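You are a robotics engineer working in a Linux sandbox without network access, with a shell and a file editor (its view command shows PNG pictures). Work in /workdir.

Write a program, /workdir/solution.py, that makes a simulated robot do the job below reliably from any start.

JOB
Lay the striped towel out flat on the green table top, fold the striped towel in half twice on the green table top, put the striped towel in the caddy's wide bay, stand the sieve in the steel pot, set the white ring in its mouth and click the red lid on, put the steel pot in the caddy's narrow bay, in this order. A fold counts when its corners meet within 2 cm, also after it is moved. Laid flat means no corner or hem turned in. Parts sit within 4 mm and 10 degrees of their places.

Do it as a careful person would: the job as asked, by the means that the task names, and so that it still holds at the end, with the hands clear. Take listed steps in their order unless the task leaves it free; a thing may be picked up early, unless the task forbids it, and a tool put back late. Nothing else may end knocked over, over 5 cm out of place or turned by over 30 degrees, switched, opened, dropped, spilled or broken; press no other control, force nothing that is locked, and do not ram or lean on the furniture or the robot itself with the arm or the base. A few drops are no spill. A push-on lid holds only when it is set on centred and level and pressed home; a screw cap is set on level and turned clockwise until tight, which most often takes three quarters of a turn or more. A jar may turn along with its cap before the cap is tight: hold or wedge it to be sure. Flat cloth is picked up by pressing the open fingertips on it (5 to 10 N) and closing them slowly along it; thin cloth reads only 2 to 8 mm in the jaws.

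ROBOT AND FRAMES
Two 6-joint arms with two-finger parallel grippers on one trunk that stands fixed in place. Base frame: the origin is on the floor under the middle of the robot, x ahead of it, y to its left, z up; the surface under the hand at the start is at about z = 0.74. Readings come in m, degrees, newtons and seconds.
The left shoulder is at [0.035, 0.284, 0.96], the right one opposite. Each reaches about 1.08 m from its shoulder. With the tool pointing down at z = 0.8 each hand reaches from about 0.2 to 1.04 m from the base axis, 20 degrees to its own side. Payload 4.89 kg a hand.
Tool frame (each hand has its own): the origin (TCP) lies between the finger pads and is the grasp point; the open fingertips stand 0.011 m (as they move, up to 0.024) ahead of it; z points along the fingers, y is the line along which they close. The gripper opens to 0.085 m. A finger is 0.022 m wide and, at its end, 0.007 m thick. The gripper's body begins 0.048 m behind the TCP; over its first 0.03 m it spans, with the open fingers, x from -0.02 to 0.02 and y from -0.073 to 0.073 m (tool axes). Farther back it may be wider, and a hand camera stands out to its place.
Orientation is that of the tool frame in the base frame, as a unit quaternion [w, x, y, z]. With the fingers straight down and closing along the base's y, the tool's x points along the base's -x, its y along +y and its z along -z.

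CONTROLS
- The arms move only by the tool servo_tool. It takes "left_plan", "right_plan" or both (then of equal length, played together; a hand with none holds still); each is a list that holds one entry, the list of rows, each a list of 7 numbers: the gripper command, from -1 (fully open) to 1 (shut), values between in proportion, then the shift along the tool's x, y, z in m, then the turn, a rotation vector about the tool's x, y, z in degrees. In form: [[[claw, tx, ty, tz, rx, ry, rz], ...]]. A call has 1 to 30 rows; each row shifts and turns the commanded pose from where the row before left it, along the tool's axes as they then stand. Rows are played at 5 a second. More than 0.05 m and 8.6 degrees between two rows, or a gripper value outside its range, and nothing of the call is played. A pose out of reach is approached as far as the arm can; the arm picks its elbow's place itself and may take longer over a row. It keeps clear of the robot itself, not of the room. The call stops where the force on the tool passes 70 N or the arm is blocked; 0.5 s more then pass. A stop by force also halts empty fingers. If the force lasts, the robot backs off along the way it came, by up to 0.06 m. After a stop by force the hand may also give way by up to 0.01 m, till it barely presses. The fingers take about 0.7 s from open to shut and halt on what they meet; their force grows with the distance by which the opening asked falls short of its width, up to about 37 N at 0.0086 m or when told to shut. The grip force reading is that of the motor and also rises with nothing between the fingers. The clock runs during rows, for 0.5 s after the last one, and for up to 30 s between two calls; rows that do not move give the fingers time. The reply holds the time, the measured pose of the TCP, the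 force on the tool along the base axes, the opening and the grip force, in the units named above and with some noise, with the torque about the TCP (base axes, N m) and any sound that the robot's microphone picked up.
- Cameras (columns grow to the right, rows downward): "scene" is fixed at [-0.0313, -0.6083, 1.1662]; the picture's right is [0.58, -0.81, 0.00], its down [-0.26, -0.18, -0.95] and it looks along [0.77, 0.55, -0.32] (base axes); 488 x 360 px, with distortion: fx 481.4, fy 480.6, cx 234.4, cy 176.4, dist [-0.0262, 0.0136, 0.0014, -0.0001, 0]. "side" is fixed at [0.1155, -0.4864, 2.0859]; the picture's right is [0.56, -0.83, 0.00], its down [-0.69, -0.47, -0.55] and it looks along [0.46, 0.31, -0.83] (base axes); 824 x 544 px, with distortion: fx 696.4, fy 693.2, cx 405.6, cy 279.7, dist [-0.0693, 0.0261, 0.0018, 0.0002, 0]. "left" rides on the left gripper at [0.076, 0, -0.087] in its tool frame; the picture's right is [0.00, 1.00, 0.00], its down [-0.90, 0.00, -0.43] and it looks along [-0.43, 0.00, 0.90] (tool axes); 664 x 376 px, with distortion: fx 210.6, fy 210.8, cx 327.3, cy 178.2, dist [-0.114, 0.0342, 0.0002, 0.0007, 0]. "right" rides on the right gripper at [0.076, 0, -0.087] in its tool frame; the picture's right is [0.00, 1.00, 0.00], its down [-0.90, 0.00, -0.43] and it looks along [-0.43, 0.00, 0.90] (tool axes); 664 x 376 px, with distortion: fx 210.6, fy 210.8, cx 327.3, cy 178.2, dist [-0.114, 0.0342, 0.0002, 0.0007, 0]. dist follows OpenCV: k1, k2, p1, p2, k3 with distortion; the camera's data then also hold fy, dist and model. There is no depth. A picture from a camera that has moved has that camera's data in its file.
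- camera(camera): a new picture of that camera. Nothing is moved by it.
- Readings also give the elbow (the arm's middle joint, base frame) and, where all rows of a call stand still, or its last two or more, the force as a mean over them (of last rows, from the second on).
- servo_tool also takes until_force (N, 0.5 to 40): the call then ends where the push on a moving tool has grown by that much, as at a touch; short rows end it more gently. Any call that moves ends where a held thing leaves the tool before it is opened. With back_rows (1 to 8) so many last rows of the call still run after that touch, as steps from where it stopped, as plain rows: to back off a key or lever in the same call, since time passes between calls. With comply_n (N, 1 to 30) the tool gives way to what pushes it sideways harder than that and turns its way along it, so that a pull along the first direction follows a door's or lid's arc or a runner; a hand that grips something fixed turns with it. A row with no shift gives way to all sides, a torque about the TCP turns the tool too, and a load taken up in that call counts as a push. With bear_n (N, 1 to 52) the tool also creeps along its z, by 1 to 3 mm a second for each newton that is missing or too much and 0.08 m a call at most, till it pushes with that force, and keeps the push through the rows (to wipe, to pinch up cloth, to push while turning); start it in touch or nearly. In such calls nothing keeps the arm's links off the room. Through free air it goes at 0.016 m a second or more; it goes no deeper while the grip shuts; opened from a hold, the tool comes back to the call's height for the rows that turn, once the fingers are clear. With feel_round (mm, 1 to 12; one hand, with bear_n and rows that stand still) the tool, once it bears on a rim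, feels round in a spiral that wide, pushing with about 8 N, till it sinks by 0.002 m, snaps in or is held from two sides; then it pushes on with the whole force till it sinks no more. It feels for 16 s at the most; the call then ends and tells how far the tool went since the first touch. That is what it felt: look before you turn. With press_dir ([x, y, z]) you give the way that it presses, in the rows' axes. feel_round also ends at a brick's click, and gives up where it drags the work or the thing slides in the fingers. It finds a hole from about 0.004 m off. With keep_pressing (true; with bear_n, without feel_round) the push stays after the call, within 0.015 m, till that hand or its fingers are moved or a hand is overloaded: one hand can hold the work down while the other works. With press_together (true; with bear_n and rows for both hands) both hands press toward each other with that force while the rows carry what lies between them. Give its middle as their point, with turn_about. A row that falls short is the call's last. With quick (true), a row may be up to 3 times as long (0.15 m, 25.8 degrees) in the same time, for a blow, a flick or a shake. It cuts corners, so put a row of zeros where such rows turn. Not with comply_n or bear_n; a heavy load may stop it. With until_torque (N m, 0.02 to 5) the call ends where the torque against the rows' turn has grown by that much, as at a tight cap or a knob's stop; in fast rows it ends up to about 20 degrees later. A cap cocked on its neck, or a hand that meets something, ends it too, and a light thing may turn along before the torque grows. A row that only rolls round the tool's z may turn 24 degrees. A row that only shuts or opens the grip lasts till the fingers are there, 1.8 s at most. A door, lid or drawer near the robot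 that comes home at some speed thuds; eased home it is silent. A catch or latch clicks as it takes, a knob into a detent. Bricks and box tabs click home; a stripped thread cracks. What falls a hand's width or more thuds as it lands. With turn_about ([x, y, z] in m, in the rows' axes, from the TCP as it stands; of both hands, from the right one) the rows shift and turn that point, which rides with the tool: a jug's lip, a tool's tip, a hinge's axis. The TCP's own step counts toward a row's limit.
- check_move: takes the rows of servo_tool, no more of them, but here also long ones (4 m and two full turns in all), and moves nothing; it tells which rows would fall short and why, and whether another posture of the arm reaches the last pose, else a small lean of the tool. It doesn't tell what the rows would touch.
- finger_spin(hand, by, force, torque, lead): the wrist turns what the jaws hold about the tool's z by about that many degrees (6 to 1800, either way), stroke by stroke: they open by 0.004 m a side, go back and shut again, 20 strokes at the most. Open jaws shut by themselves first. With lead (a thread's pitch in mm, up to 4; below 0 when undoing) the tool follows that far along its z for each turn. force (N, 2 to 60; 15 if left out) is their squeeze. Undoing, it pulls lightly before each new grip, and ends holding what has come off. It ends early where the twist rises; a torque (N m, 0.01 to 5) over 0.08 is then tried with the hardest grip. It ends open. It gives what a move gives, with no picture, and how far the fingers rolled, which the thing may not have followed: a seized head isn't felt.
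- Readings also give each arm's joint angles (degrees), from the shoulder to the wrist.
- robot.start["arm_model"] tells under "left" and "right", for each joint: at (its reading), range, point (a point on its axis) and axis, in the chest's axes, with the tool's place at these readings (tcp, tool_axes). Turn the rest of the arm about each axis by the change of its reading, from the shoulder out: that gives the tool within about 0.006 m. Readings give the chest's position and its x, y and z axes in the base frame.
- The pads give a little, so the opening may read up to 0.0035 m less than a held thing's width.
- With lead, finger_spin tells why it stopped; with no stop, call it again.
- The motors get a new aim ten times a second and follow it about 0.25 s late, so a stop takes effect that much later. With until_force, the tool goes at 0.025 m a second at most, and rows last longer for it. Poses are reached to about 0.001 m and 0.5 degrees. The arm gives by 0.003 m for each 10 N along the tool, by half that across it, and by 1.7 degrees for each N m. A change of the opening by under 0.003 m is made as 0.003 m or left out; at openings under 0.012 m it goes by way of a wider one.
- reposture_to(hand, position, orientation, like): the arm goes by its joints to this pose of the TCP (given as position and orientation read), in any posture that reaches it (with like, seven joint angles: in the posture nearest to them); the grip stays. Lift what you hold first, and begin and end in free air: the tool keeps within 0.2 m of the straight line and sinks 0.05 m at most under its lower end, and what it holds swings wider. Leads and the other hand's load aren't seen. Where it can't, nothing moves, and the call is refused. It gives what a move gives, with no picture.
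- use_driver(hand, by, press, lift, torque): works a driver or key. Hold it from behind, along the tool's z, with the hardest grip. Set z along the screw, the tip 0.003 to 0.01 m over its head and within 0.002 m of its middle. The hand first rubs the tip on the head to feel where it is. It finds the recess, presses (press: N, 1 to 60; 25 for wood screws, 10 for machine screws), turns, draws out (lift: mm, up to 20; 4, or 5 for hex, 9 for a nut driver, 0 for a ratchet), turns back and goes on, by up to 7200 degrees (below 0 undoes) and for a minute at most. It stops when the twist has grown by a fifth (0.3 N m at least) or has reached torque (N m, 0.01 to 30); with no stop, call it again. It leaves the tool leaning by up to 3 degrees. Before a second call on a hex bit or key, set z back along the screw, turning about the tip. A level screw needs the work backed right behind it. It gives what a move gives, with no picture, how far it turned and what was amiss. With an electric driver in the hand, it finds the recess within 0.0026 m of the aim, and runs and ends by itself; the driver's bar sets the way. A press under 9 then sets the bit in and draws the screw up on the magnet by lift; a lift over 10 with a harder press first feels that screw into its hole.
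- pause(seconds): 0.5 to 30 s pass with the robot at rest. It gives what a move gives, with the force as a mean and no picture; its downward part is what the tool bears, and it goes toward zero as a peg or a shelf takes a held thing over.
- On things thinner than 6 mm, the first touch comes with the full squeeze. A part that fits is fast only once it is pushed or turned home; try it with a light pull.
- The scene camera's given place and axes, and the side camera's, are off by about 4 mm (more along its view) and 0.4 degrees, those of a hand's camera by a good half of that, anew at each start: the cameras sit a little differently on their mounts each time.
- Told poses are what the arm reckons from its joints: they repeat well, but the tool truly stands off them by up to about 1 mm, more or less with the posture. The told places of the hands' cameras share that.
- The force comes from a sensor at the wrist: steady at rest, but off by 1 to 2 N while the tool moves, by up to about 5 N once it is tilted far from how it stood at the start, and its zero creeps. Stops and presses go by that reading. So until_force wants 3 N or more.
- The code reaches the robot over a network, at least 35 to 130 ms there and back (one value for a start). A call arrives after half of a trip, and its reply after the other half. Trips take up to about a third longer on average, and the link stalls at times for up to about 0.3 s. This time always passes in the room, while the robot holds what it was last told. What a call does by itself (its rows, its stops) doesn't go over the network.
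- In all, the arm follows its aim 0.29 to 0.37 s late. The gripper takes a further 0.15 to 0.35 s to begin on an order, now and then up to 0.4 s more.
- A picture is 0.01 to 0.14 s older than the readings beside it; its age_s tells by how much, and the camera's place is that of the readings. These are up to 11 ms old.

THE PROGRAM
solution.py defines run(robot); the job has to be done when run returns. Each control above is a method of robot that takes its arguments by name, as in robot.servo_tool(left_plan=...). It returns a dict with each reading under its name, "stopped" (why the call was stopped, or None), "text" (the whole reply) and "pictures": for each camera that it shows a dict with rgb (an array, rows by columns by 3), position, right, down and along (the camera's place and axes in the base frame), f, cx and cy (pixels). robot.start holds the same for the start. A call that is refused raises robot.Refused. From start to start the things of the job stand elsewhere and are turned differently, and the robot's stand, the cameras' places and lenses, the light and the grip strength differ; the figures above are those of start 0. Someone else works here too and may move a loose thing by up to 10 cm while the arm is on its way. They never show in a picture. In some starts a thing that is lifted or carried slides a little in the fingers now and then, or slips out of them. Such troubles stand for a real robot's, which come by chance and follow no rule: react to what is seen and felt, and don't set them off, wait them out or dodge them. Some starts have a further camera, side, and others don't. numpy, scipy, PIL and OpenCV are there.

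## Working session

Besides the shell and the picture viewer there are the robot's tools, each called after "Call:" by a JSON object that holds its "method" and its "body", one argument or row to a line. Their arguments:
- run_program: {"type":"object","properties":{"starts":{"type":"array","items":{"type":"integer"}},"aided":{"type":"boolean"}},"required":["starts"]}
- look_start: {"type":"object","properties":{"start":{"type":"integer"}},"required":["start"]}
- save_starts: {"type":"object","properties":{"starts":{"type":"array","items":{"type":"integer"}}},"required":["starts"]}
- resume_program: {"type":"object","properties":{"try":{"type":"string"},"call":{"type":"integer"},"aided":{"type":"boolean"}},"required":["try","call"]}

Start 0 reads:
time_s: 0.0
left_position: [0.5253, 0.1959, 1.0238]
left_orientation: [0.0, 0.001, 1.0, 0.0]
left_ft_force: [0.0, 0.0, 0.0]
left_torque: [0.0, 0.0, 0.0]
left_gripper_width: 0.0851
left_gripper_force: 0.0
left_joint angles: [10.7, 3.3, 0.0, 104.2, 107.6, 90.0, 10.6]
left_elbow: [0.0829, 0.4089, 1.384]
right_position: [0.6813, -0.3291, 1.0192]
right_orientation: [0.001, 0.0, 1.0, 0.0]
right_ft_force: [0.0, 0.0, 0.0]
right_torque: [0.0, 0.0, 0.0]
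right_gripper_width: 0.0851
right_gripper_force: 0.1
right_joint angles: [-4.0, 18.5, 0.0, 86.6, 105.2, 90.0, -4.0]
right_elbow: [0.1951, -0.4219, 1.3629]
chest position: [-0.0, -0.0001, 0.96]
chest axes: [[1.0, -0.0004, 0.0], [0.0004, 1.0, 0.0], [0.0, 0.0, 1.0]]
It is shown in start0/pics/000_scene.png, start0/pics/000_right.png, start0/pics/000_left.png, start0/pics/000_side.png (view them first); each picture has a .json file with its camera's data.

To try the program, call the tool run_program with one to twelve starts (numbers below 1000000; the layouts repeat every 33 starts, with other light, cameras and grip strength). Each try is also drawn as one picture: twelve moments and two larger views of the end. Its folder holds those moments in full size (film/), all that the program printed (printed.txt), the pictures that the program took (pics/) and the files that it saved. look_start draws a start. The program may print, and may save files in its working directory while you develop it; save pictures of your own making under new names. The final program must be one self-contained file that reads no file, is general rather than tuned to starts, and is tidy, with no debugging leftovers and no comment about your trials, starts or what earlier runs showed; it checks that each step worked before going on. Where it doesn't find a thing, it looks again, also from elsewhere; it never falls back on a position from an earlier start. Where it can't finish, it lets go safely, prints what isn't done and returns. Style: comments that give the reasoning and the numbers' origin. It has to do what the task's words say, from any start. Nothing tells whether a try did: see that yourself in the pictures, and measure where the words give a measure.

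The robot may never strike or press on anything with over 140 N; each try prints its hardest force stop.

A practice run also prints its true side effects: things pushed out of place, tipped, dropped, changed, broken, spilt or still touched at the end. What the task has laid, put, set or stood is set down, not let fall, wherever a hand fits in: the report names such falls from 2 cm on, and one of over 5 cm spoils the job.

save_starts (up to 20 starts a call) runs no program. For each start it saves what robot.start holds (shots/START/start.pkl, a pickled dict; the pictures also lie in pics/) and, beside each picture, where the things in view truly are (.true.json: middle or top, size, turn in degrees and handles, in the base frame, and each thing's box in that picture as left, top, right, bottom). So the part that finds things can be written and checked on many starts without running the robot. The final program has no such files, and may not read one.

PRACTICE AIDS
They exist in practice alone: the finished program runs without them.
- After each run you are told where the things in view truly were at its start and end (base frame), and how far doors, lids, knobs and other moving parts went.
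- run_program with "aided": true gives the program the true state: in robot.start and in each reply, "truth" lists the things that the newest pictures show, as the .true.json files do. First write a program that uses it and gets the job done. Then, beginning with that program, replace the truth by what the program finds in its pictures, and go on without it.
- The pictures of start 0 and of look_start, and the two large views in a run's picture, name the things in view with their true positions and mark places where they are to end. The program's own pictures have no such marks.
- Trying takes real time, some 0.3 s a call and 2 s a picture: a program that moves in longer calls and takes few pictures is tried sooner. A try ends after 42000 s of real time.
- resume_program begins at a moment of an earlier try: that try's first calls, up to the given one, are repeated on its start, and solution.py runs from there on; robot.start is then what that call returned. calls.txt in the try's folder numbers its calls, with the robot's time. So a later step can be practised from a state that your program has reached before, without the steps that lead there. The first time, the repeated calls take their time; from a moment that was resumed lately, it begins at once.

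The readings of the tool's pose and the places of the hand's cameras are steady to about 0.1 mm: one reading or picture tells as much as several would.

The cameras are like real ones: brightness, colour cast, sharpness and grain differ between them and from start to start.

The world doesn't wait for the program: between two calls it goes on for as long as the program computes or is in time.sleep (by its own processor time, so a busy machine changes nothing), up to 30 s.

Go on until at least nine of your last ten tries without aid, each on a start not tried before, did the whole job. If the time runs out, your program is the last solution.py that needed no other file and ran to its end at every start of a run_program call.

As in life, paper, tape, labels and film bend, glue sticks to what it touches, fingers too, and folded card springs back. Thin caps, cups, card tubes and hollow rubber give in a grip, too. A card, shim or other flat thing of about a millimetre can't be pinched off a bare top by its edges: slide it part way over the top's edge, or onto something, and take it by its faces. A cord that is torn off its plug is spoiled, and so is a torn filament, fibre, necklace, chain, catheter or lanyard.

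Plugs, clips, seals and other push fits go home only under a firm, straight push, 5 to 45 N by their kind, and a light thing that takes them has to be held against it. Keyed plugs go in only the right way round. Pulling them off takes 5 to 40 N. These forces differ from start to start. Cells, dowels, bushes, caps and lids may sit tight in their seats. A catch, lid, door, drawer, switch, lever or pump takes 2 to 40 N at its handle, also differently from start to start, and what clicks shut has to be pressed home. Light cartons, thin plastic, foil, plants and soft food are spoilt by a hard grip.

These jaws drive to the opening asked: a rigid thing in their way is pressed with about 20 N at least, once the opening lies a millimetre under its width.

```bash
cd /workdir; ls -laR . | head -50; cat start0/pics/*.json; nproc; free -g; python3 -c "import cv2, scipy, numpy; print(cv2.__version__, scipy.__version__, numpy.__version__)"
```

```text
.:
total 16
drwxr-xr-x  4 agent agent 4096 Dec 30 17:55 .
drwxr-xr-x 22 root  root  4096 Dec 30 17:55 ..
drwxr-xr-x  2 agent agent 4096 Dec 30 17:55 pics
drwxr-xr-x  3 agent agent 4096 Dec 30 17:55 start0

./pics:
total 8
drwxr-xr-x 2 agent agent 4096 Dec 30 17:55 .
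drwxr-xr-x 4 agent agent 4096 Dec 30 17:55 ..

./start0:
total 12
drwxr-xr-x 3 agent agent 4096 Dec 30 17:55 .
drwxr-xr-x 4 agent agent 4096 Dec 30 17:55 ..
drwxr-xr-x 2 agent agent 4096 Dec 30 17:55 pics

./start0/pics:
total 1496
drwxr-xr-x 2 agent agent   4096 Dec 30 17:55 .
drwxr-xr-x 3 agent agent   4096 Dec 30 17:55 ..
-rw-r--r-- 1 agent agent    273 Jan  1  1970 000_left.json
-rw-r--r-- 1 agent agent 349655 Jan  1  1970 000_left.png
-rw-r--r-- 1 agent agent    269 Jan  1  1970 000_right.json
-rw-r--r-- 1 agent agent 292509 Jan  1  1970 000_right.png
-rw-r--r-- 1 agent agent    277 Jan  1  1970 000_scene.json
-rw-r--r-- 1 agent agent 225587 Jan  1  1970 000_scene.png
-rw-r--r-- 1 agent agent    276 Jan  1  1970 000_side.json
-rw-r--r-- 1 agent agent 627663 Jan  1  1970 000_side.png
{"position": [0.4495, 0.1967, 1.1112], "right": [0.0014, 1.0, 0.0003], "down": [0.9024, -0.0014, 0.4309], "along": [0.4309, -0.0003, -0.9024], "f": 210.6, "cx": 327.3, "cy": 178.2, "fy": 210.8, "dist": [-0.114, 0.0342, 0.0002, 0.0007, 0], "model": "radial", "age_s": 0.029}{"position": [0.6057, -0.3303, 1.1051], "right": [0.001, 1.0, 0.0005], "down": [0.9019, -0.0012, 0.4321], "along": [0.4321, 0.0, -0.9019], "f": 210.6, "cx": 327.3, "cy": 178.2, "fy": 210.8, "dist": [-0.114, 0.0342, 0.0002, 0.0007, 0], "model": "radial", "age_s": 0.026}{"position": [-0.0313, -0.6083, 1.1662], "right": [0.5801, -0.8145, 0.0], "down": [-0.2597, -0.185, -0.9478], "along": [0.772, 0.5498, -0.3189], "f": 481.4, "cx": 234.4, "cy": 176.4, "fy": 480.6, "dist": [-0.0262, 0.0136, 0.0014, -0.0001, 0], "model": "radial", "age_s": 0.047}{"position": [0.1155, -0.4864, 2.0859], "right": [0.5638, -0.8259, 0.0], "down": [-0.6888, -0.4702, -0.5518], "along": [0.4557, 0.3111, -0.834], "f": 696.4, "cx": 405.6, "cy": 279.7,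 "fy": 693.2, "dist": [-0.0693, 0.0261, 0.0018, 0.0002, 0], "model": "radial", "age_s": 0.076}2
               total        used        free      shared  buff/cache   available
Mem:               3           0           3           0           0           3
Swap:              0           0           0
4.12.0 1.16.1 2.3.5
```

View /workdir/start0/pics/000_scene.png

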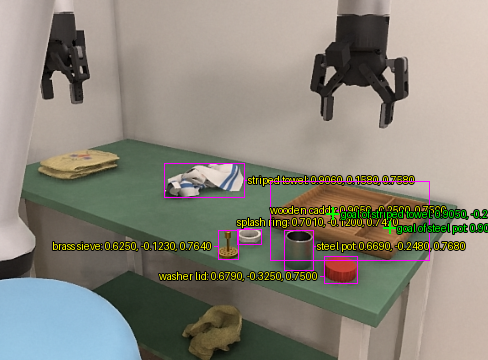

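View /workdir/start0/pics/000_side.png

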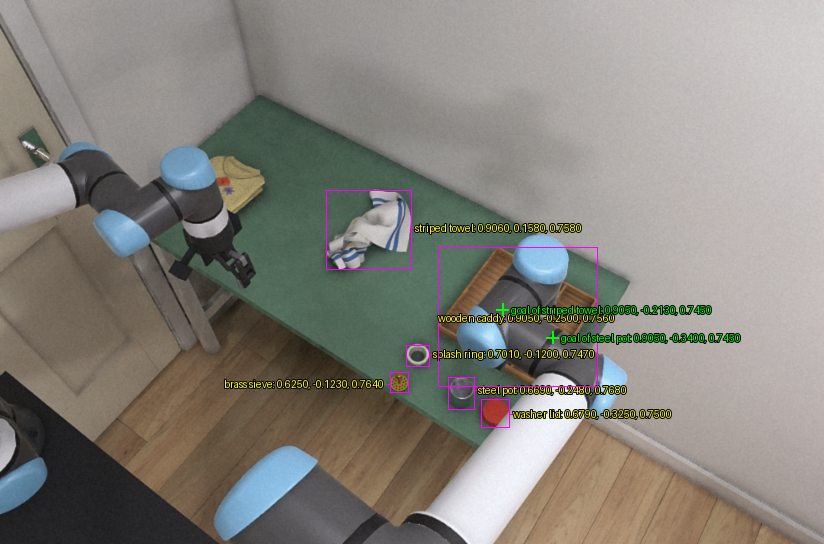

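View /workdir/start0/pics/000_left.png

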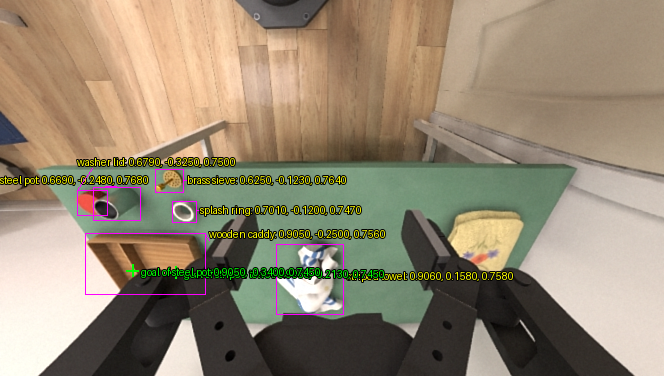

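View /workdir/start0/pics/000_right.png

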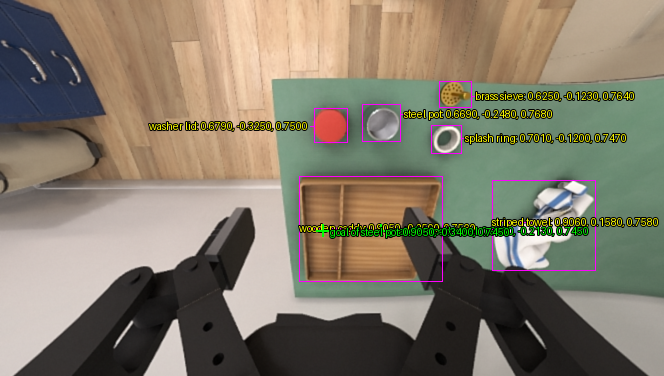

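Call:
{"method": "save_starts", "body": {
  "starts": [0,1,2,3,4,5,6,7,8,9,10,11,12,13,14,15,16,17,18,19]
}}

```text
shots/0: start.pkl, pics/000_scene.true.json, pics/000_right.true.json, pics/000_left.true.json, pics/000_side.true.json
shots/1: start.pkl, pics/000_scene.true.json, pics/000_right.true.json, pics/000_left.true.json, pics/000_side.true.json
shots/2: start.pkl, pics/000_scene.true.json, pics/000_right.true.json, pics/000_left.true.json, pics/000_side.true.json
shots/3: start.pkl, pics/000_scene.true.json, pics/000_right.true.json, pics/000_left.true.json, pics/000_side.true.json
shots/4: start.pkl, pics/000_scene.true.json, pics/000_right.true.json, pics/000_left.true.json, pics/000_side.true.json
shots/5: start.pkl, pics/000_scene.true.json, pics/000_right.true.json, pics/000_left.true.json, pics/000_side.true.json
shots/6: start.pkl, pics/000_scene.true.json, pics/000_right.true.json, pics/000_left.true.json, pics/000_side.true.json
shots/7: start.pkl, pics/000_scene.true.json, pics/000_right.true.json, pics/000_left.true.json, pics/000_side.true.json
shots/8: start.pkl, pics/000_scene.true.json, pics/000_right.true.json, pics/000_left.true.json, pics/000_side.true.json
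shots/9: start.pkl, pics/000_scene.true.json, pics/000_right.true.json, pics/000_left.true.json, pics/000_side.true.json
shots/10: start.pkl, pics/000_scene.true.json, pics/000_right.true.json, pics/000_left.true.json, pics/000_side.true.json
shots/11: start.pkl, pics/000_scene.true.json, pics/000_right.true.json, pics/000_left.true.json, pics/000_side.true.json
shots/12: start.pkl, pics/000_scene.true.json, pics/000_right.true.json, pics/000_left.true.json, pics/000_side.true.json
shots/13: start.pkl, pics/000_scene.true.json, pics/000_right.true.json, pics/000_left.true.json, pics/000_side.true.json
shots/14: start.pkl, pics/000_scene.true.json, pics/000_right.true.json, pics/000_left.true.json, pics/000_side.true.json
shots/15: start.pkl, pics/000_scene.true.json, pics/000_right.true.json, pics/000_left.true.json, pics/000_side.true.json
shots/16: start.pkl, pics/000_scene.true.json, pics/000_right.true.json, pics/000_left.true.json, pics/000_side.true.json
shots/17: start.pkl, pics/000_scene.true.json, pics/000_right.true.json, pics/000_left.true.json, pics/000_side.true.json
shots/18: start.pkl, pics/000_scene.true.json, pics/000_right.true.json, pics/000_left.true.json, pics/000_side.true.json
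shots/19: start.pkl, pics/000_scene.true.json, pics/000_right.true.json, pics/000_left.true.json, pics/000_side.true.json
```

Call:
{"method": "save_starts", "body": {
  "starts": [20,21,22,23,24,25,26,27,28,29,30,31,32,33,34,35,66,67,68,99]
}}

```text
shots/20: start.pkl, pics/000_scene.true.json, pics/000_right.true.json, pics/000_left.true.json, pics/000_side.true.json
shots/21: start.pkl, pics/000_scene.true.json, pics/000_right.true.json, pics/000_left.true.json, pics/000_side.true.json
shots/22: start.pkl, pics/000_scene.true.json, pics/000_right.true.json, pics/000_left.true.json, pics/000_side.true.json
shots/23: start.pkl, pics/000_scene.true.json, pics/000_right.true.json, pics/000_left.true.json, pics/000_side.true.json
shots/24: start.pkl, pics/000_scene.true.json, pics/000_right.true.json, pics/000_left.true.json, pics/000_side.true.json
shots/25: start.pkl, pics/000_scene.true.json, pics/000_right.true.json, pics/000_left.true.json, pics/000_side.true.json
shots/26: start.pkl, pics/000_scene.true.json, pics/000_right.true.json, pics/000_left.true.json, pics/000_side.true.json
shots/27: start.pkl, pics/000_scene.true.json, pics/000_right.true.json, pics/000_left.true.json, pics/000_side.true.json
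shots/28: start.pkl, pics/000_scene.true.json, pics/000_right.true.json, pics/000_left.true.json, pics/000_side.true.json
shots/29: start.pkl, pics/000_scene.true.json, pics/000_right.true.json, pics/000_left.true.json, pics/000_side.true.json
shots/30: start.pkl, pics/000_scene.true.json, pics/000_right.true.json, pics/000_left.true.json, pics/000_side.true.json
shots/31: start.pkl, pics/000_scene.true.json, pics/000_right.true.json, pics/000_left.true.json, pics/000_side.true.json
shots/32: start.pkl, pics/000_scene.true.json, pics/000_right.true.json, pics/000_left.true.json, pics/000_side.true.json
shots/33: start.pkl, pics/000_scene.true.json, pics/000_right.true.json, pics/000_left.true.json, pics/000_side.true.json
shots/34: start.pkl, pics/000_scene.true.json, pics/000_right.true.json, pics/000_left.true.json, pics/000_side.true.json
shots/35: start.pkl, pics/000_scene.true.json, pics/000_right.true.json, pics/000_left.true.json, pics/000_side.true.json
shots/66: start.pkl, pics/000_scene.true.json, pics/000_right.true.json, pics/000_left.true.json, pics/000_side.true.json
shots/67: start.pkl, pics/000_scene.true.json, pics/000_right.true.json, pics/000_left.true.json, pics/000_side.true.json
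shots/68: start.pkl, pics/000_scene.true.json, pics/000_right.true.json, pics/000_left.true.json, pics/000_side.true.json
shots/99: start.pkl, pics/000_scene.true.json, pics/000_right.true.json, pics/000_left.true.json, pics/000_side.true.json
```

```bash
cd /workdir; ls shots/0 shots/0/pics; cat shots/0/pics/000_right.true.json; echo; python3 -c "
import pickle, pprint
d=pickle.load(open('shots/0/start.pkl','rb'))
for k,v in d.items():
    if k=='pictures':
        for c,p in v.items(): print(c,{a:(b if a!='rgb' else b.shape) for a,b in p.items()})
    else: print(k, repr(v))
"; pip list 2>/dev/null; which gcc g++ cc
```

```text
shots/0:
pics
start.pkl

shots/0/pics:
000_left.json
000_left.png
000_left.true.json
000_right.json
000_right.png
000_right.true.json
000_scene.json
000_scene.png
000_scene.true.json
000_side.json
000_side.png
000_side.true.json
{"time_s": 0.0, "things": [{"name": "striped towel", "centre": [0.906, 0.158, 0.758], "corners": [[0.919, 0.059, 0.741], [1.054, 0.181, 0.747], [0.811, 0.218, 0.741], [0.771, 0.143, 0.773]], "top_z": 0.797, "own_corners": [[0.771, 0.143, 0.773], [0.868, 0.166, 0.741], [1.013, 0.236, 0.741], [0.919, 0.059, 0.741]], "lies_open": 0.25, "box": [492, 180, 595, 270]}, {"name": "green table top", "top": [0.875, 0.15, 0.74], "size": [1.12, 0.52], "yaw": -90.0}, {"name": "caddy's wide bay", "top": [0.905, -0.213, 0.745], "size": [0.174, 0.248], "yaw": -90.0}, {"name": "steel pot", "centre": [0.669, -0.248, 0.768], "size": [0.048, 0.048, 0.056], "yaw": -95.0, "tilt": 0, "foot_top_z": [0.74, 0.796], "box": [362, 104, 400, 141]}, {"name": "brass sieve", "centre": [0.625, -0.123, 0.764], "size": [0.038, 0.038, 0.049], "yaw": 88.0, "tilt": 0, "foot_top_z": [0.74, 0.789], "box": [439, 81, 471, 107]}, {"name": "splash ring", "centre":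 [0.701, -0.12, 0.747], "size": [0.048, 0.048, 0.014], "yaw": -79.0, "tilt": 0, "foot_top_z": [0.74, 0.754], "box": [431, 125, 461, 153]}, {"name": "washer lid", "centre": [0.679, -0.325, 0.75], "size": [0.054, 0.054, 0.021], "yaw": 166.0, "tilt": 0, "foot_top_z": [0.74, 0.761], "box": [314, 108, 347, 142]}, {"name": "caddy's narrow bay", "top": [0.905, -0.34, 0.745], "size": [0.069, 0.248], "yaw": -90.0}, {"name": "wooden caddy", "centre": [0.905, -0.25, 0.756], "size": [0.26, 0.26, 0.032], "yaw": -90.0, "tilt": 0, "foot_top_z": [0.74, 0.772], "box": [299, 176, 442, 281]}]}
stopped None
text 'time_s: 0.0\nleft_position: [0.5253, 0.1959, 1.0238]\nleft_orientation: [0.0, 0.001, 1.0, 0.0]\nleft_ft_force: [0.0, 0.0, 0.0]\nleft_torque: [0.0, 0.0, 0.0]\nleft_gripper_width: 0.0851\nleft_gripper_force: 0.0\nleft_joint angles: [10.7, 3.3, 0.0, 104.2, 107.6, 90.0, 10.6]\nleft_elbow: [0.0829, 0.4089, 1.384]\nright_position: [0.6813, -0.3291, 1.0192]\nright_orientation: [0.001, 0.0, 1.0, 0.0]\nright_ft_force: [0.0, 0.0, 0.0]\nright_torque: [0.0, 0.0, 0.0]\nright_gripper_width: 0.0851\nright_gripper_force: 0.1\nright_joint angles: [-4.0, 18.5, 0.0, 86.6, 105.2, 90.0, -4.0]\nright_elbow: [0.1951, -0.4219, 1.3629]\nchest position: [-0.0, -0.0001, 0.96]\nchest axes: [[1.0, -0.0004, 0.0], [0.0004, 1.0, 0.0], [0.0, 0.0, 1.0]]'
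time_s 0.0
left_position [0.5253, 0.1959, 1.0238]
left_orientation [0.0, 0.001, 1.0, 0.0]
left_ft_force [0.0, 0.0, 0.0]
left_torque [0.0, 0.0, 0.0]
left_gripper_width 0.0851
left_gripper_force 0.0
left_joint angles [10.7, 3.3, 0.0, 104.2, 107.6, 90.0, 10.6]
left_elbow [0.0829, 0.4089, 1.384]
right_position [0.6813, -0.3291, 1.0192]
right_orientation [0.001, 0.0, 1.0, 0.0]
right_ft_force [0.0, 0.0, 0.0]
right_torque [0.0, 0.0, 0.0]
right_gripper_width 0.0851
right_gripper_force 0.1
right_joint angles [-4.0, 18.5, 0.0, 86.6, 105.2, 90.0, -4.0]
right_elbow [0.1951, -0.4219, 1.3629]
chest position [-0.0, -0.0001, 0.96]
chest axes [[1.0, -0.0004, 0.0], [0.0004, 1.0, 0.0], [0.0, 0.0, 1.0]]
scene {'position': array([-0.0313, -0.6083,  1.1662]), 'right': array([ 0.5801, -0.8145,  0.    ]), 'down': array([-0.2597, -0.185 , -0.9478]), 'along': array([ 0.772 ,  0.5498, -0.3189]), 'f': 481.4, 'cx': 234.4, 'cy': 176.4, 'fy': 480.6, 'dist': array([-0.0262,  0.0136,  0.0014, -0.0001,  0.    ]), 'model': 'radial', 'age_s': 0.047, 'rgb': (360, 488, 3)}
right {'position': array([ 0.6057, -0.3303,  1.1051]), 'right': array([1.e-03, 1.e+00, 5.e-04]), 'down': array([ 0.9019, -0.0012,  0.4321]), 'along': array([ 0.4321,  0.    , -0.9019]), 'f': 210.6, 'cx': 327.3, 'cy': 178.2, 'fy': 210.8, 'dist': array([-0.114 ,  0.0342,  0.0002,  0.0007,  0.    ]), 'model': 'radial', 'age_s': 0.026, 'rgb': (376, 664, 3)}
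left {'position': array([0.4495, 0.1967, 1.1112]), 'right': array([1.4e-03, 1.0e+00, 3.0e-04]), 'down': array([ 0.9024, -0.0014,  0.4309]), 'along': array([ 4.309e-01, -3.000e-04, -9.024e-01]), 'f': 210.6, 'cx': 327.3, 'cy': 178.2, 'fy': 210.8, 'dist': array([-0.114 ,  0.0342,  0.0002,  0.0007,  0.    ]), 'model': 'radial', 'age_s': 0.029, 'rgb': (376, 664, 3)}
side {'position': array([ 0.1155, -0.4864,  2.0859]), 'right': array([ 0.5638, -0.8259,  0.    ]), 'down': array([-0.6888, -0.4702, -0.5518]), 'along': array([ 0.4557,  0.3111, -0.834 ]), 'f': 696.4, 'cx': 405.6, 'cy': 279.7, 'fy': 693.2, 'dist': array([-0.0693,  0.0261,  0.0018,  0.0002,  0.    ]), 'model': 'radial', 'age_s': 0.076, 'rgb': (544, 824, 3)}
arm_model {'left': {'at': [10.65, 3.33, 0.0, 104.23, 107.57, 90.0, 10.62], 'range': [[-170.0, 170.0], [-95.0, 112.0], [0.0, 0.0], [2.0, 164.0], [-66.0, 273.0], [-170.0, 170.0], [-175.0, 175.0]], 'point': [[0.06, 0.42, 0.0], [0.0345, 0.2844, 0.0], [0.0345, 0.2844, 0.0], [0.0829, 0.4086, 0.4243], [0.4502, 0.3395, 0.306], [0.4268, 0.2146, 0.306], [0.5251, 0.1962, 0.2061]], 'axis': [[0.0, 0.0, -1.0], [0.1849, 0.9828, 0.0], [0.0, 0.0, 0.0], [0.1849, 0.9828, 0.0], [-0.1849, -0.9828, 0.0], [0.9828, -0.1849, 0.0003], [-0.0003, 0.0001, 1.0]], 'slides': [False, False, False, False, False, False, False], 'tcp': [0.5251, 0.1961, 0.064], 'tool_axes': [[-1.0, 0.0007, -0.0003], [0.0007, 1.0, -0.0001], [0.0003, -0.0001, -1.0]]}, 'right': {'at': [-3.98, 18.48, 0.0, 86.59, 105.17, 90.0, -3.97], 'range': [[-170.0, 170.0], [-95.0, 112.0], [0.0, 0.0], [2.0, 164.0], [-66.0, 273.0], [-170.0, 170.0], [-175.0, 175.0]], 'point': [[0.06, -0.42, 0.0], [0.0696, -0.2823, 0.0], [0.0696, -0.2823, 0.0], [0.1949, -0.4224, 0.4031], [0.5725, -0.4486, 0.3011], [0.5813, -0.3219, 0.3011], [0.6812, -0.3289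, 0.2013]], 'axis': [[0.0, 0.0, 1.0], [0.0694, 0.9976, 0.0], [0.0, 0.0, 0.0], [0.0694, 0.9976, 0.0], [-0.0694, -0.9976, 0.0], [-0.9976, 0.0694, -0.0016], [0.0016, -0.0002, -1.0]], 'slides': [False, False, False, False, False, False, False], 'tcp': [0.6815, -0.3289, 0.0593], 'tool_axes': [[-1.0, 0.0002, -0.0016], [0.0002, 1.0, -0.0002], [0.0016, -0.0002, -1.0]]}}which: no gcc in (/usr/local/sbin:/usr/local/bin:/usr/sbin:/usr/bin:/sbin:/bin)
which: no g++ in (/usr/local/sbin:/usr/local/bin:/usr/sbin:/usr/bin:/sbin:/bin)
which: no cc in (/usr/local/sbin:/usr/local/bin:/usr/sbin:/usr/bin:/sbin:/bin)
```

```bash
cd /workdir; python3 - <<'E'
import json,glob,pickle
for s in list(range(36))+[66,67,68,99]:
    d=pickle.load(open(f'shots/{s}/start.pkl','rb'))
    T={}
    for f in glob.glob(f'shots/{s}/pics/*.true.json'):
        for t in json.load(open(f))['things']: T[t['name']]=t
    print(s, list(d['pictures']), 'L',d['left_position'],'R',d['right_position'], d['chest position'])
    for n,t in T.items():
        print('    ',n,{k:v for k,v in t.items() if k not in('name','box','corners','tilt','foot_top_z')}) if s<4 else None
E
```

```text
0 ['scene', 'right', 'left', 'side'] L [0.5253, 0.1959, 1.0238] R [0.6813, -0.3291, 1.0192] [-0.0, -0.0001, 0.96]
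     striped towel {'centre': [0.906, 0.158, 0.758], 'top_z': 0.797, 'own_corners': [[0.771, 0.143, 0.773], [0.868, 0.166, 0.741], [1.013, 0.236, 0.741], [0.919, 0.059, 0.741]], 'lies_open': 0.25}
     green table top {'top': [0.875, 0.15, 0.74], 'size': [1.12, 0.52], 'yaw': -90.0}
     caddy's wide bay {'top': [0.905, -0.213, 0.745], 'size': [0.174, 0.248], 'yaw': -90.0}
     steel pot {'centre': [0.669, -0.248, 0.768], 'size': [0.048, 0.048, 0.056], 'yaw': -95.0}
     brass sieve {'centre': [0.625, -0.123, 0.764], 'size': [0.038, 0.038, 0.049], 'yaw': 88.0}
     splash ring {'centre': [0.701, -0.12, 0.747], 'size': [0.048, 0.048, 0.014], 'yaw': -79.0}
     washer lid {'centre': [0.679, -0.325, 0.75], 'size': [0.054, 0.054, 0.021], 'yaw': 166.0}
     caddy's narrow bay {'top': [0.905, -0.34, 0.745], 'size': [0.069, 0.248], 'yaw': -90.0}
     wooden caddy {'centre': [0.905, -0.25, 0.756], 'size': [0.26, 0.26, 0.032], 'yaw': -90.0}
1 ['scene', 'right', 'left', 'side'] L [0.6634, 0.2143, 1.0386] R [0.5743, -0.2658, 1.042] [-0.0002, -0.0, 0.96]
     striped towel {'centre': [0.885, 0.292, 0.76], 'top_z': 0.797, 'own_corners': [[0.782, 0.235, 0.761], [0.839, 0.297, 0.741], [0.993, 0.381, 0.741], [0.931, 0.208, 0.741]], 'lies_open': 0.22}
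     green table top {'top': [0.875, 0.2, 0.74], 'size': [1.12, 0.52], 'yaw': -90.0}
     caddy's wide bay {'top': [0.905, -0.163, 0.745], 'size': [0.174, 0.248], 'yaw': -90.0}
     steel pot {'centre': [0.725, -0.175, 0.768], 'size': [0.048, 0.048, 0.056], 'yaw': 165.0}
     brass sieve {'centre': [0.653, -0.161, 0.764], 'size': [0.038, 0.038, 0.049], 'yaw': 76.0}
     splash ring {'centre': [0.721, -0.248, 0.747], 'size': [0.048, 0.048, 0.014], 'yaw': -175.0}
     washer lid {'centre': [0.679, -0.323, 0.75], 'size': [0.054, 0.054, 0.021], 'yaw': 89.0}
     caddy's narrow bay {'top': [0.905, -0.29, 0.745], 'size': [0.069, 0.248], 'yaw': -90.0}
     wooden caddy {'centre': [0.905, -0.2, 0.756], 'size': [0.26, 0.26, 0.032], 'yaw': -90.0}
2 ['scene', 'right', 'left', 'side'] L [0.6512, 0.2506, 1.0657] R [0.639, -0.2231, 1.0966] [0.0001, 0.0002, 0.96]
     striped towel {'centre': [0.968, 0.261, 0.76], 'top_z': 0.809, 'own_corners': [[0.838, 0.206, 0.758], [0.927, 0.228, 0.741], [1.053, 0.365, 0.741], [1.004, 0.356, 0.741]], 'lies_open': 0.2}
     green table top {'top': [0.875, 0.2, 0.74], 'size': [1.12, 0.52], 'yaw': -90.0}
     caddy's wide bay {'top': [0.905, -0.163, 0.745], 'size': [0.174, 0.248], 'yaw': -90.0}
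     steel pot {'centre': [0.718, -0.111, 0.768], 'size': [0.048, 0.048, 0.056], 'yaw': -159.0}
     brass sieve {'centre': [0.667, -0.247, 0.764], 'size': [0.038, 0.038, 0.049], 'yaw': 60.0}
     splash ring {'centre': [0.624, -0.069, 0.747], 'size': [0.048, 0.048, 0.014], 'yaw': -14.0}
     washer lid {'centre': [0.669, -0.331, 0.75], 'size': [0.054, 0.054, 0.021], 'yaw': 28.0}
     caddy's narrow bay {'top': [0.905, -0.29, 0.745], 'size': [0.069, 0.248], 'yaw': -90.0}
     wooden caddy {'centre': [0.905, -0.2, 0.756], 'size': [0.26, 0.26, 0.032], 'yaw': -90.0}
3 ['scene', 'right', 'left', 'side'] L [0.5755, 0.2603, 1.0974] R [0.5695, -0.2187, 1.0163] [0.0002, -0.0002, 0.96]
     striped towel {'centre': [0.922, 0.25, 0.762], 'top_z': 0.809, 'own_corners': [[0.818, 0.205, 0.743], [0.882, 0.26, 0.741], [1.029, 0.329, 0.741], [0.976, 0.196, 0.754]], 'lies_open': 0.18}
     green table top {'top': [0.875, 0.2, 0.74], 'size': [1.12, 0.52], 'yaw': -90.0}
     caddy's wide bay {'top': [0.905, -0.163, 0.745], 'size': [0.174, 0.248], 'yaw': -90.0}
     steel pot {'centre': [0.665, -0.089, 0.768], 'size': [0.048, 0.048, 0.056], 'yaw': -34.0}
     brass sieve {'centre': [0.704, -0.196, 0.764], 'size': [0.038, 0.038, 0.049], 'yaw': 93.0}
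     splash ring {'centre': [0.638, -0.174, 0.747], 'size': [0.048, 0.048, 0.014], 'yaw': -165.0}
     washer lid {'centre': [0.699, -0.269, 0.75], 'size': [0.054, 0.054, 0.021], 'yaw': -118.0}
     caddy's narrow bay {'top': [0.905, -0.29, 0.745], 'size': [0.069, 0.248], 'yaw': -90.0}
     wooden caddy {'centre': [0.905, -0.2, 0.756], 'size': [0.26, 0.26, 0.032], 'yaw': -90.0}
4 ['scene', 'right', 'left', 'side'] L [0.6996, 0.2162, 1.0035] R [0.5261, -0.2737, 1.085] [-0.0, -0.0, 0.9602]
5 ['scene', 'right', 'left', 'side'] L [0.6248, 0.1793, 1.0196] R [0.5929, -0.3431, 1.0698] [0.0001, -0.0002, 0.9601]
6 ['scene', 'right', 'left', 'side'] L [0.5278, 0.1876, 1.0838] R [0.4823, -0.2856, 1.1026] [0.0, -0.0001, 0.9601]
7 ['scene', 'right', 'left', 'side'] L [0.6864, 0.2153, 1.0215] R [0.5989, -0.3524, 1.0959] [-0.0, -0.0003, 0.96]
8 ['scene', 'right', 'left', 'side'] L [0.618, 0.3094, 1.091] R [0.5143, -0.2225, 1.0607] [0.0001, 0.0, 0.96]
9 ['scene', 'right', 'left', 'side'] L [0.5983, 0.1686, 1.1002] R [0.6295, -0.305, 1.0262] [0.0, -0.0001, 0.96]
10 ['scene', 'right', 'left', 'side'] L [0.5329, 0.1727, 1.001] R [0.5137, -0.2237, 1.0607] [0.0001, 0.0001, 0.96]
11 ['scene', 'right', 'left', 'side'] L [0.5324, 0.1758, 1.0327] R [0.5398, -0.2846, 1.0377] [-0.0, -0.0, 0.9599]
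12 ['scene', 'right', 'left', 'side'] L [0.6051, 0.2396, 1.0489] R [0.54, -0.2786, 1.0027] [0.0001, -0.0, 0.9601]
13 ['scene', 'right', 'left', 'side'] L [0.5405, 0.1485, 1.0969] R [0.5657, -0.3321, 1.0176] [-0.0, 0.0001, 0.9599]
14 ['scene', 'right', 'left', 'side'] L [0.621, 0.2924, 1.0027] R [0.6553, -0.3244, 1.0911] [0.0, -0.0001, 0.96]
15 ['scene', 'right', 'left', 'side'] L [0.5475, 0.1206, 1.07] R [0.571, -0.3672, 1.0233] [-0.0001, -0.0001, 0.96]
16 ['scene', 'right', 'left', 'side'] L [0.6347, 0.1948, 1.0604] R [0.6043, -0.3671, 1.0889] [-0.0001, -0.0, 0.96]
17 ['scene', 'right', 'left', 'side'] L [0.5224, 0.2027, 1.0047] R [0.6425, -0.353, 1.0415] [-0.0, -0.0001, 0.96]
18 ['scene', 'right', 'left', 'side'] L [0.537, 0.1592, 1.053] R [0.5329, -0.2621, 1.0052] [0.0, 0.0002, 0.9598]
19 ['scene', 'right', 'left', 'side'] L [0.5449, 0.1307, 1.0369] R [0.5535, -0.3349, 1.0819] [0.0, -0.0001, 0.9599]
20 ['scene', 'right', 'left', 'side'] L [0.5896, 0.2554, 1.0775] R [0.6088, -0.2755, 1.0978] [0.0, -0.0001, 0.9601]
21 ['scene', 'right', 'left', 'side'] L [0.697, 0.2894, 1.0194] R [0.6772, -0.4307, 1.0264] [-0.0, 0.0001, 0.9602]
22 ['scene', 'right', 'left', 'side'] L [0.5469, 0.1242, 1.0128] R [0.6521, -0.4192, 1.0943] [0.0001, -0.0002, 0.96]
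23 ['scene', 'right', 'left', 'side'] L [0.5344, 0.1699, 1.0397] R [0.6371, -0.2997, 1.002] [-0.0001, 0.0001, 0.96]
24 ['scene', 'right', 'left', 'side'] L [0.5134, 0.2245, 1.0902] R [0.6672, -0.4219, 1.0607] [0.0001, -0.0001, 0.9599]
25 ['scene', 'right', 'left', 'side'] L [0.6569, 0.1773, 1.0005] R [0.5367, -0.3066, 1.009] [-0.0, 0.0001, 0.9599]
26 ['scene', 'right', 'left', 'side'] L [0.5206, 0.2075, 1.0847] R [0.5596, -0.2322, 1.025] [0.0, 0.0, 0.9598]
27 ['scene', 'right', 'left', 'side'] L [0.67, 0.2212, 1.0518] R [0.551, -0.3397, 1.0746] [0.0002, -0.0001, 0.96]
28 ['scene', 'right', 'left', 'side'] L [0.5394, 0.1525, 1.0684] R [0.6044, -0.2956, 1.0139] [0.0, 0.0, 0.9601]
29 ['scene', 'right', 'left', 'side'] L [0.5997, 0.1982, 0.9949] R [0.6179, -0.2427, 1.1027] [0.0001, -0.0, 0.96]
30 ['scene', 'right', 'left', 'side'] L [0.6288, 0.2003, 1.058] R [0.5667, -0.2204, 1.003] [-0.0001, -0.0001, 0.9599]
31 ['scene', 'right', 'left', 'side'] L [0.6648, 0.2589, 0.9971] R [0.5553, -0.353, 1.1004] [0.0, 0.0003, 0.9599]
32 ['scene', 'right', 'left', 'side'] L [0.5363, 0.1628, 1.0307] R [0.6271, -0.4017, 1.0634] [0.0002, 0.0001, 0.9601]
33 ['scene', 'right', 'left', 'side'] L [0.5855, 0.1854, 1.0564] R [0.5147, -0.2976, 1.0108] [-0.0, 0.0, 0.96]
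34 ['scene', 'right', 'left', 'side'] L [0.517, 0.216, 1.0825] R [0.6824, -0.3014, 1.037] [0.0, -0.0, 0.96]
35 ['scene', 'right', 'left', 'side'] L [0.6399, 0.3008, 1.0847] R [0.5312, -0.1766, 1.0204] [-0.0001, 0.0002, 0.9601]
66 ['scene', 'right', 'left', 'side'] L [0.5326, 0.1747, 1.0223] R [0.6479, -0.3613, 1.0803] [0.0002, 0.0001, 0.9602]
67 ['scene', 'right', 'left', 'side'] L [0.637, 0.2441, 1.0167] R [0.5745, -0.2789, 1.0372] [0.0, 0.0, 0.9601]
68 ['scene', 'right', 'left', 'side'] L [0.6053, 0.2109, 1.0609] R [0.6445, -0.2302, 1.0061] [0.0001, -0.0002, 0.9601]
99 ['scene', 'right', 'left', 'side'] L [0.5437, 0.1373, 1.0491] R [0.5066, -0.3207, 1.0005] [-0.0, 0.0002, 0.9601]
```

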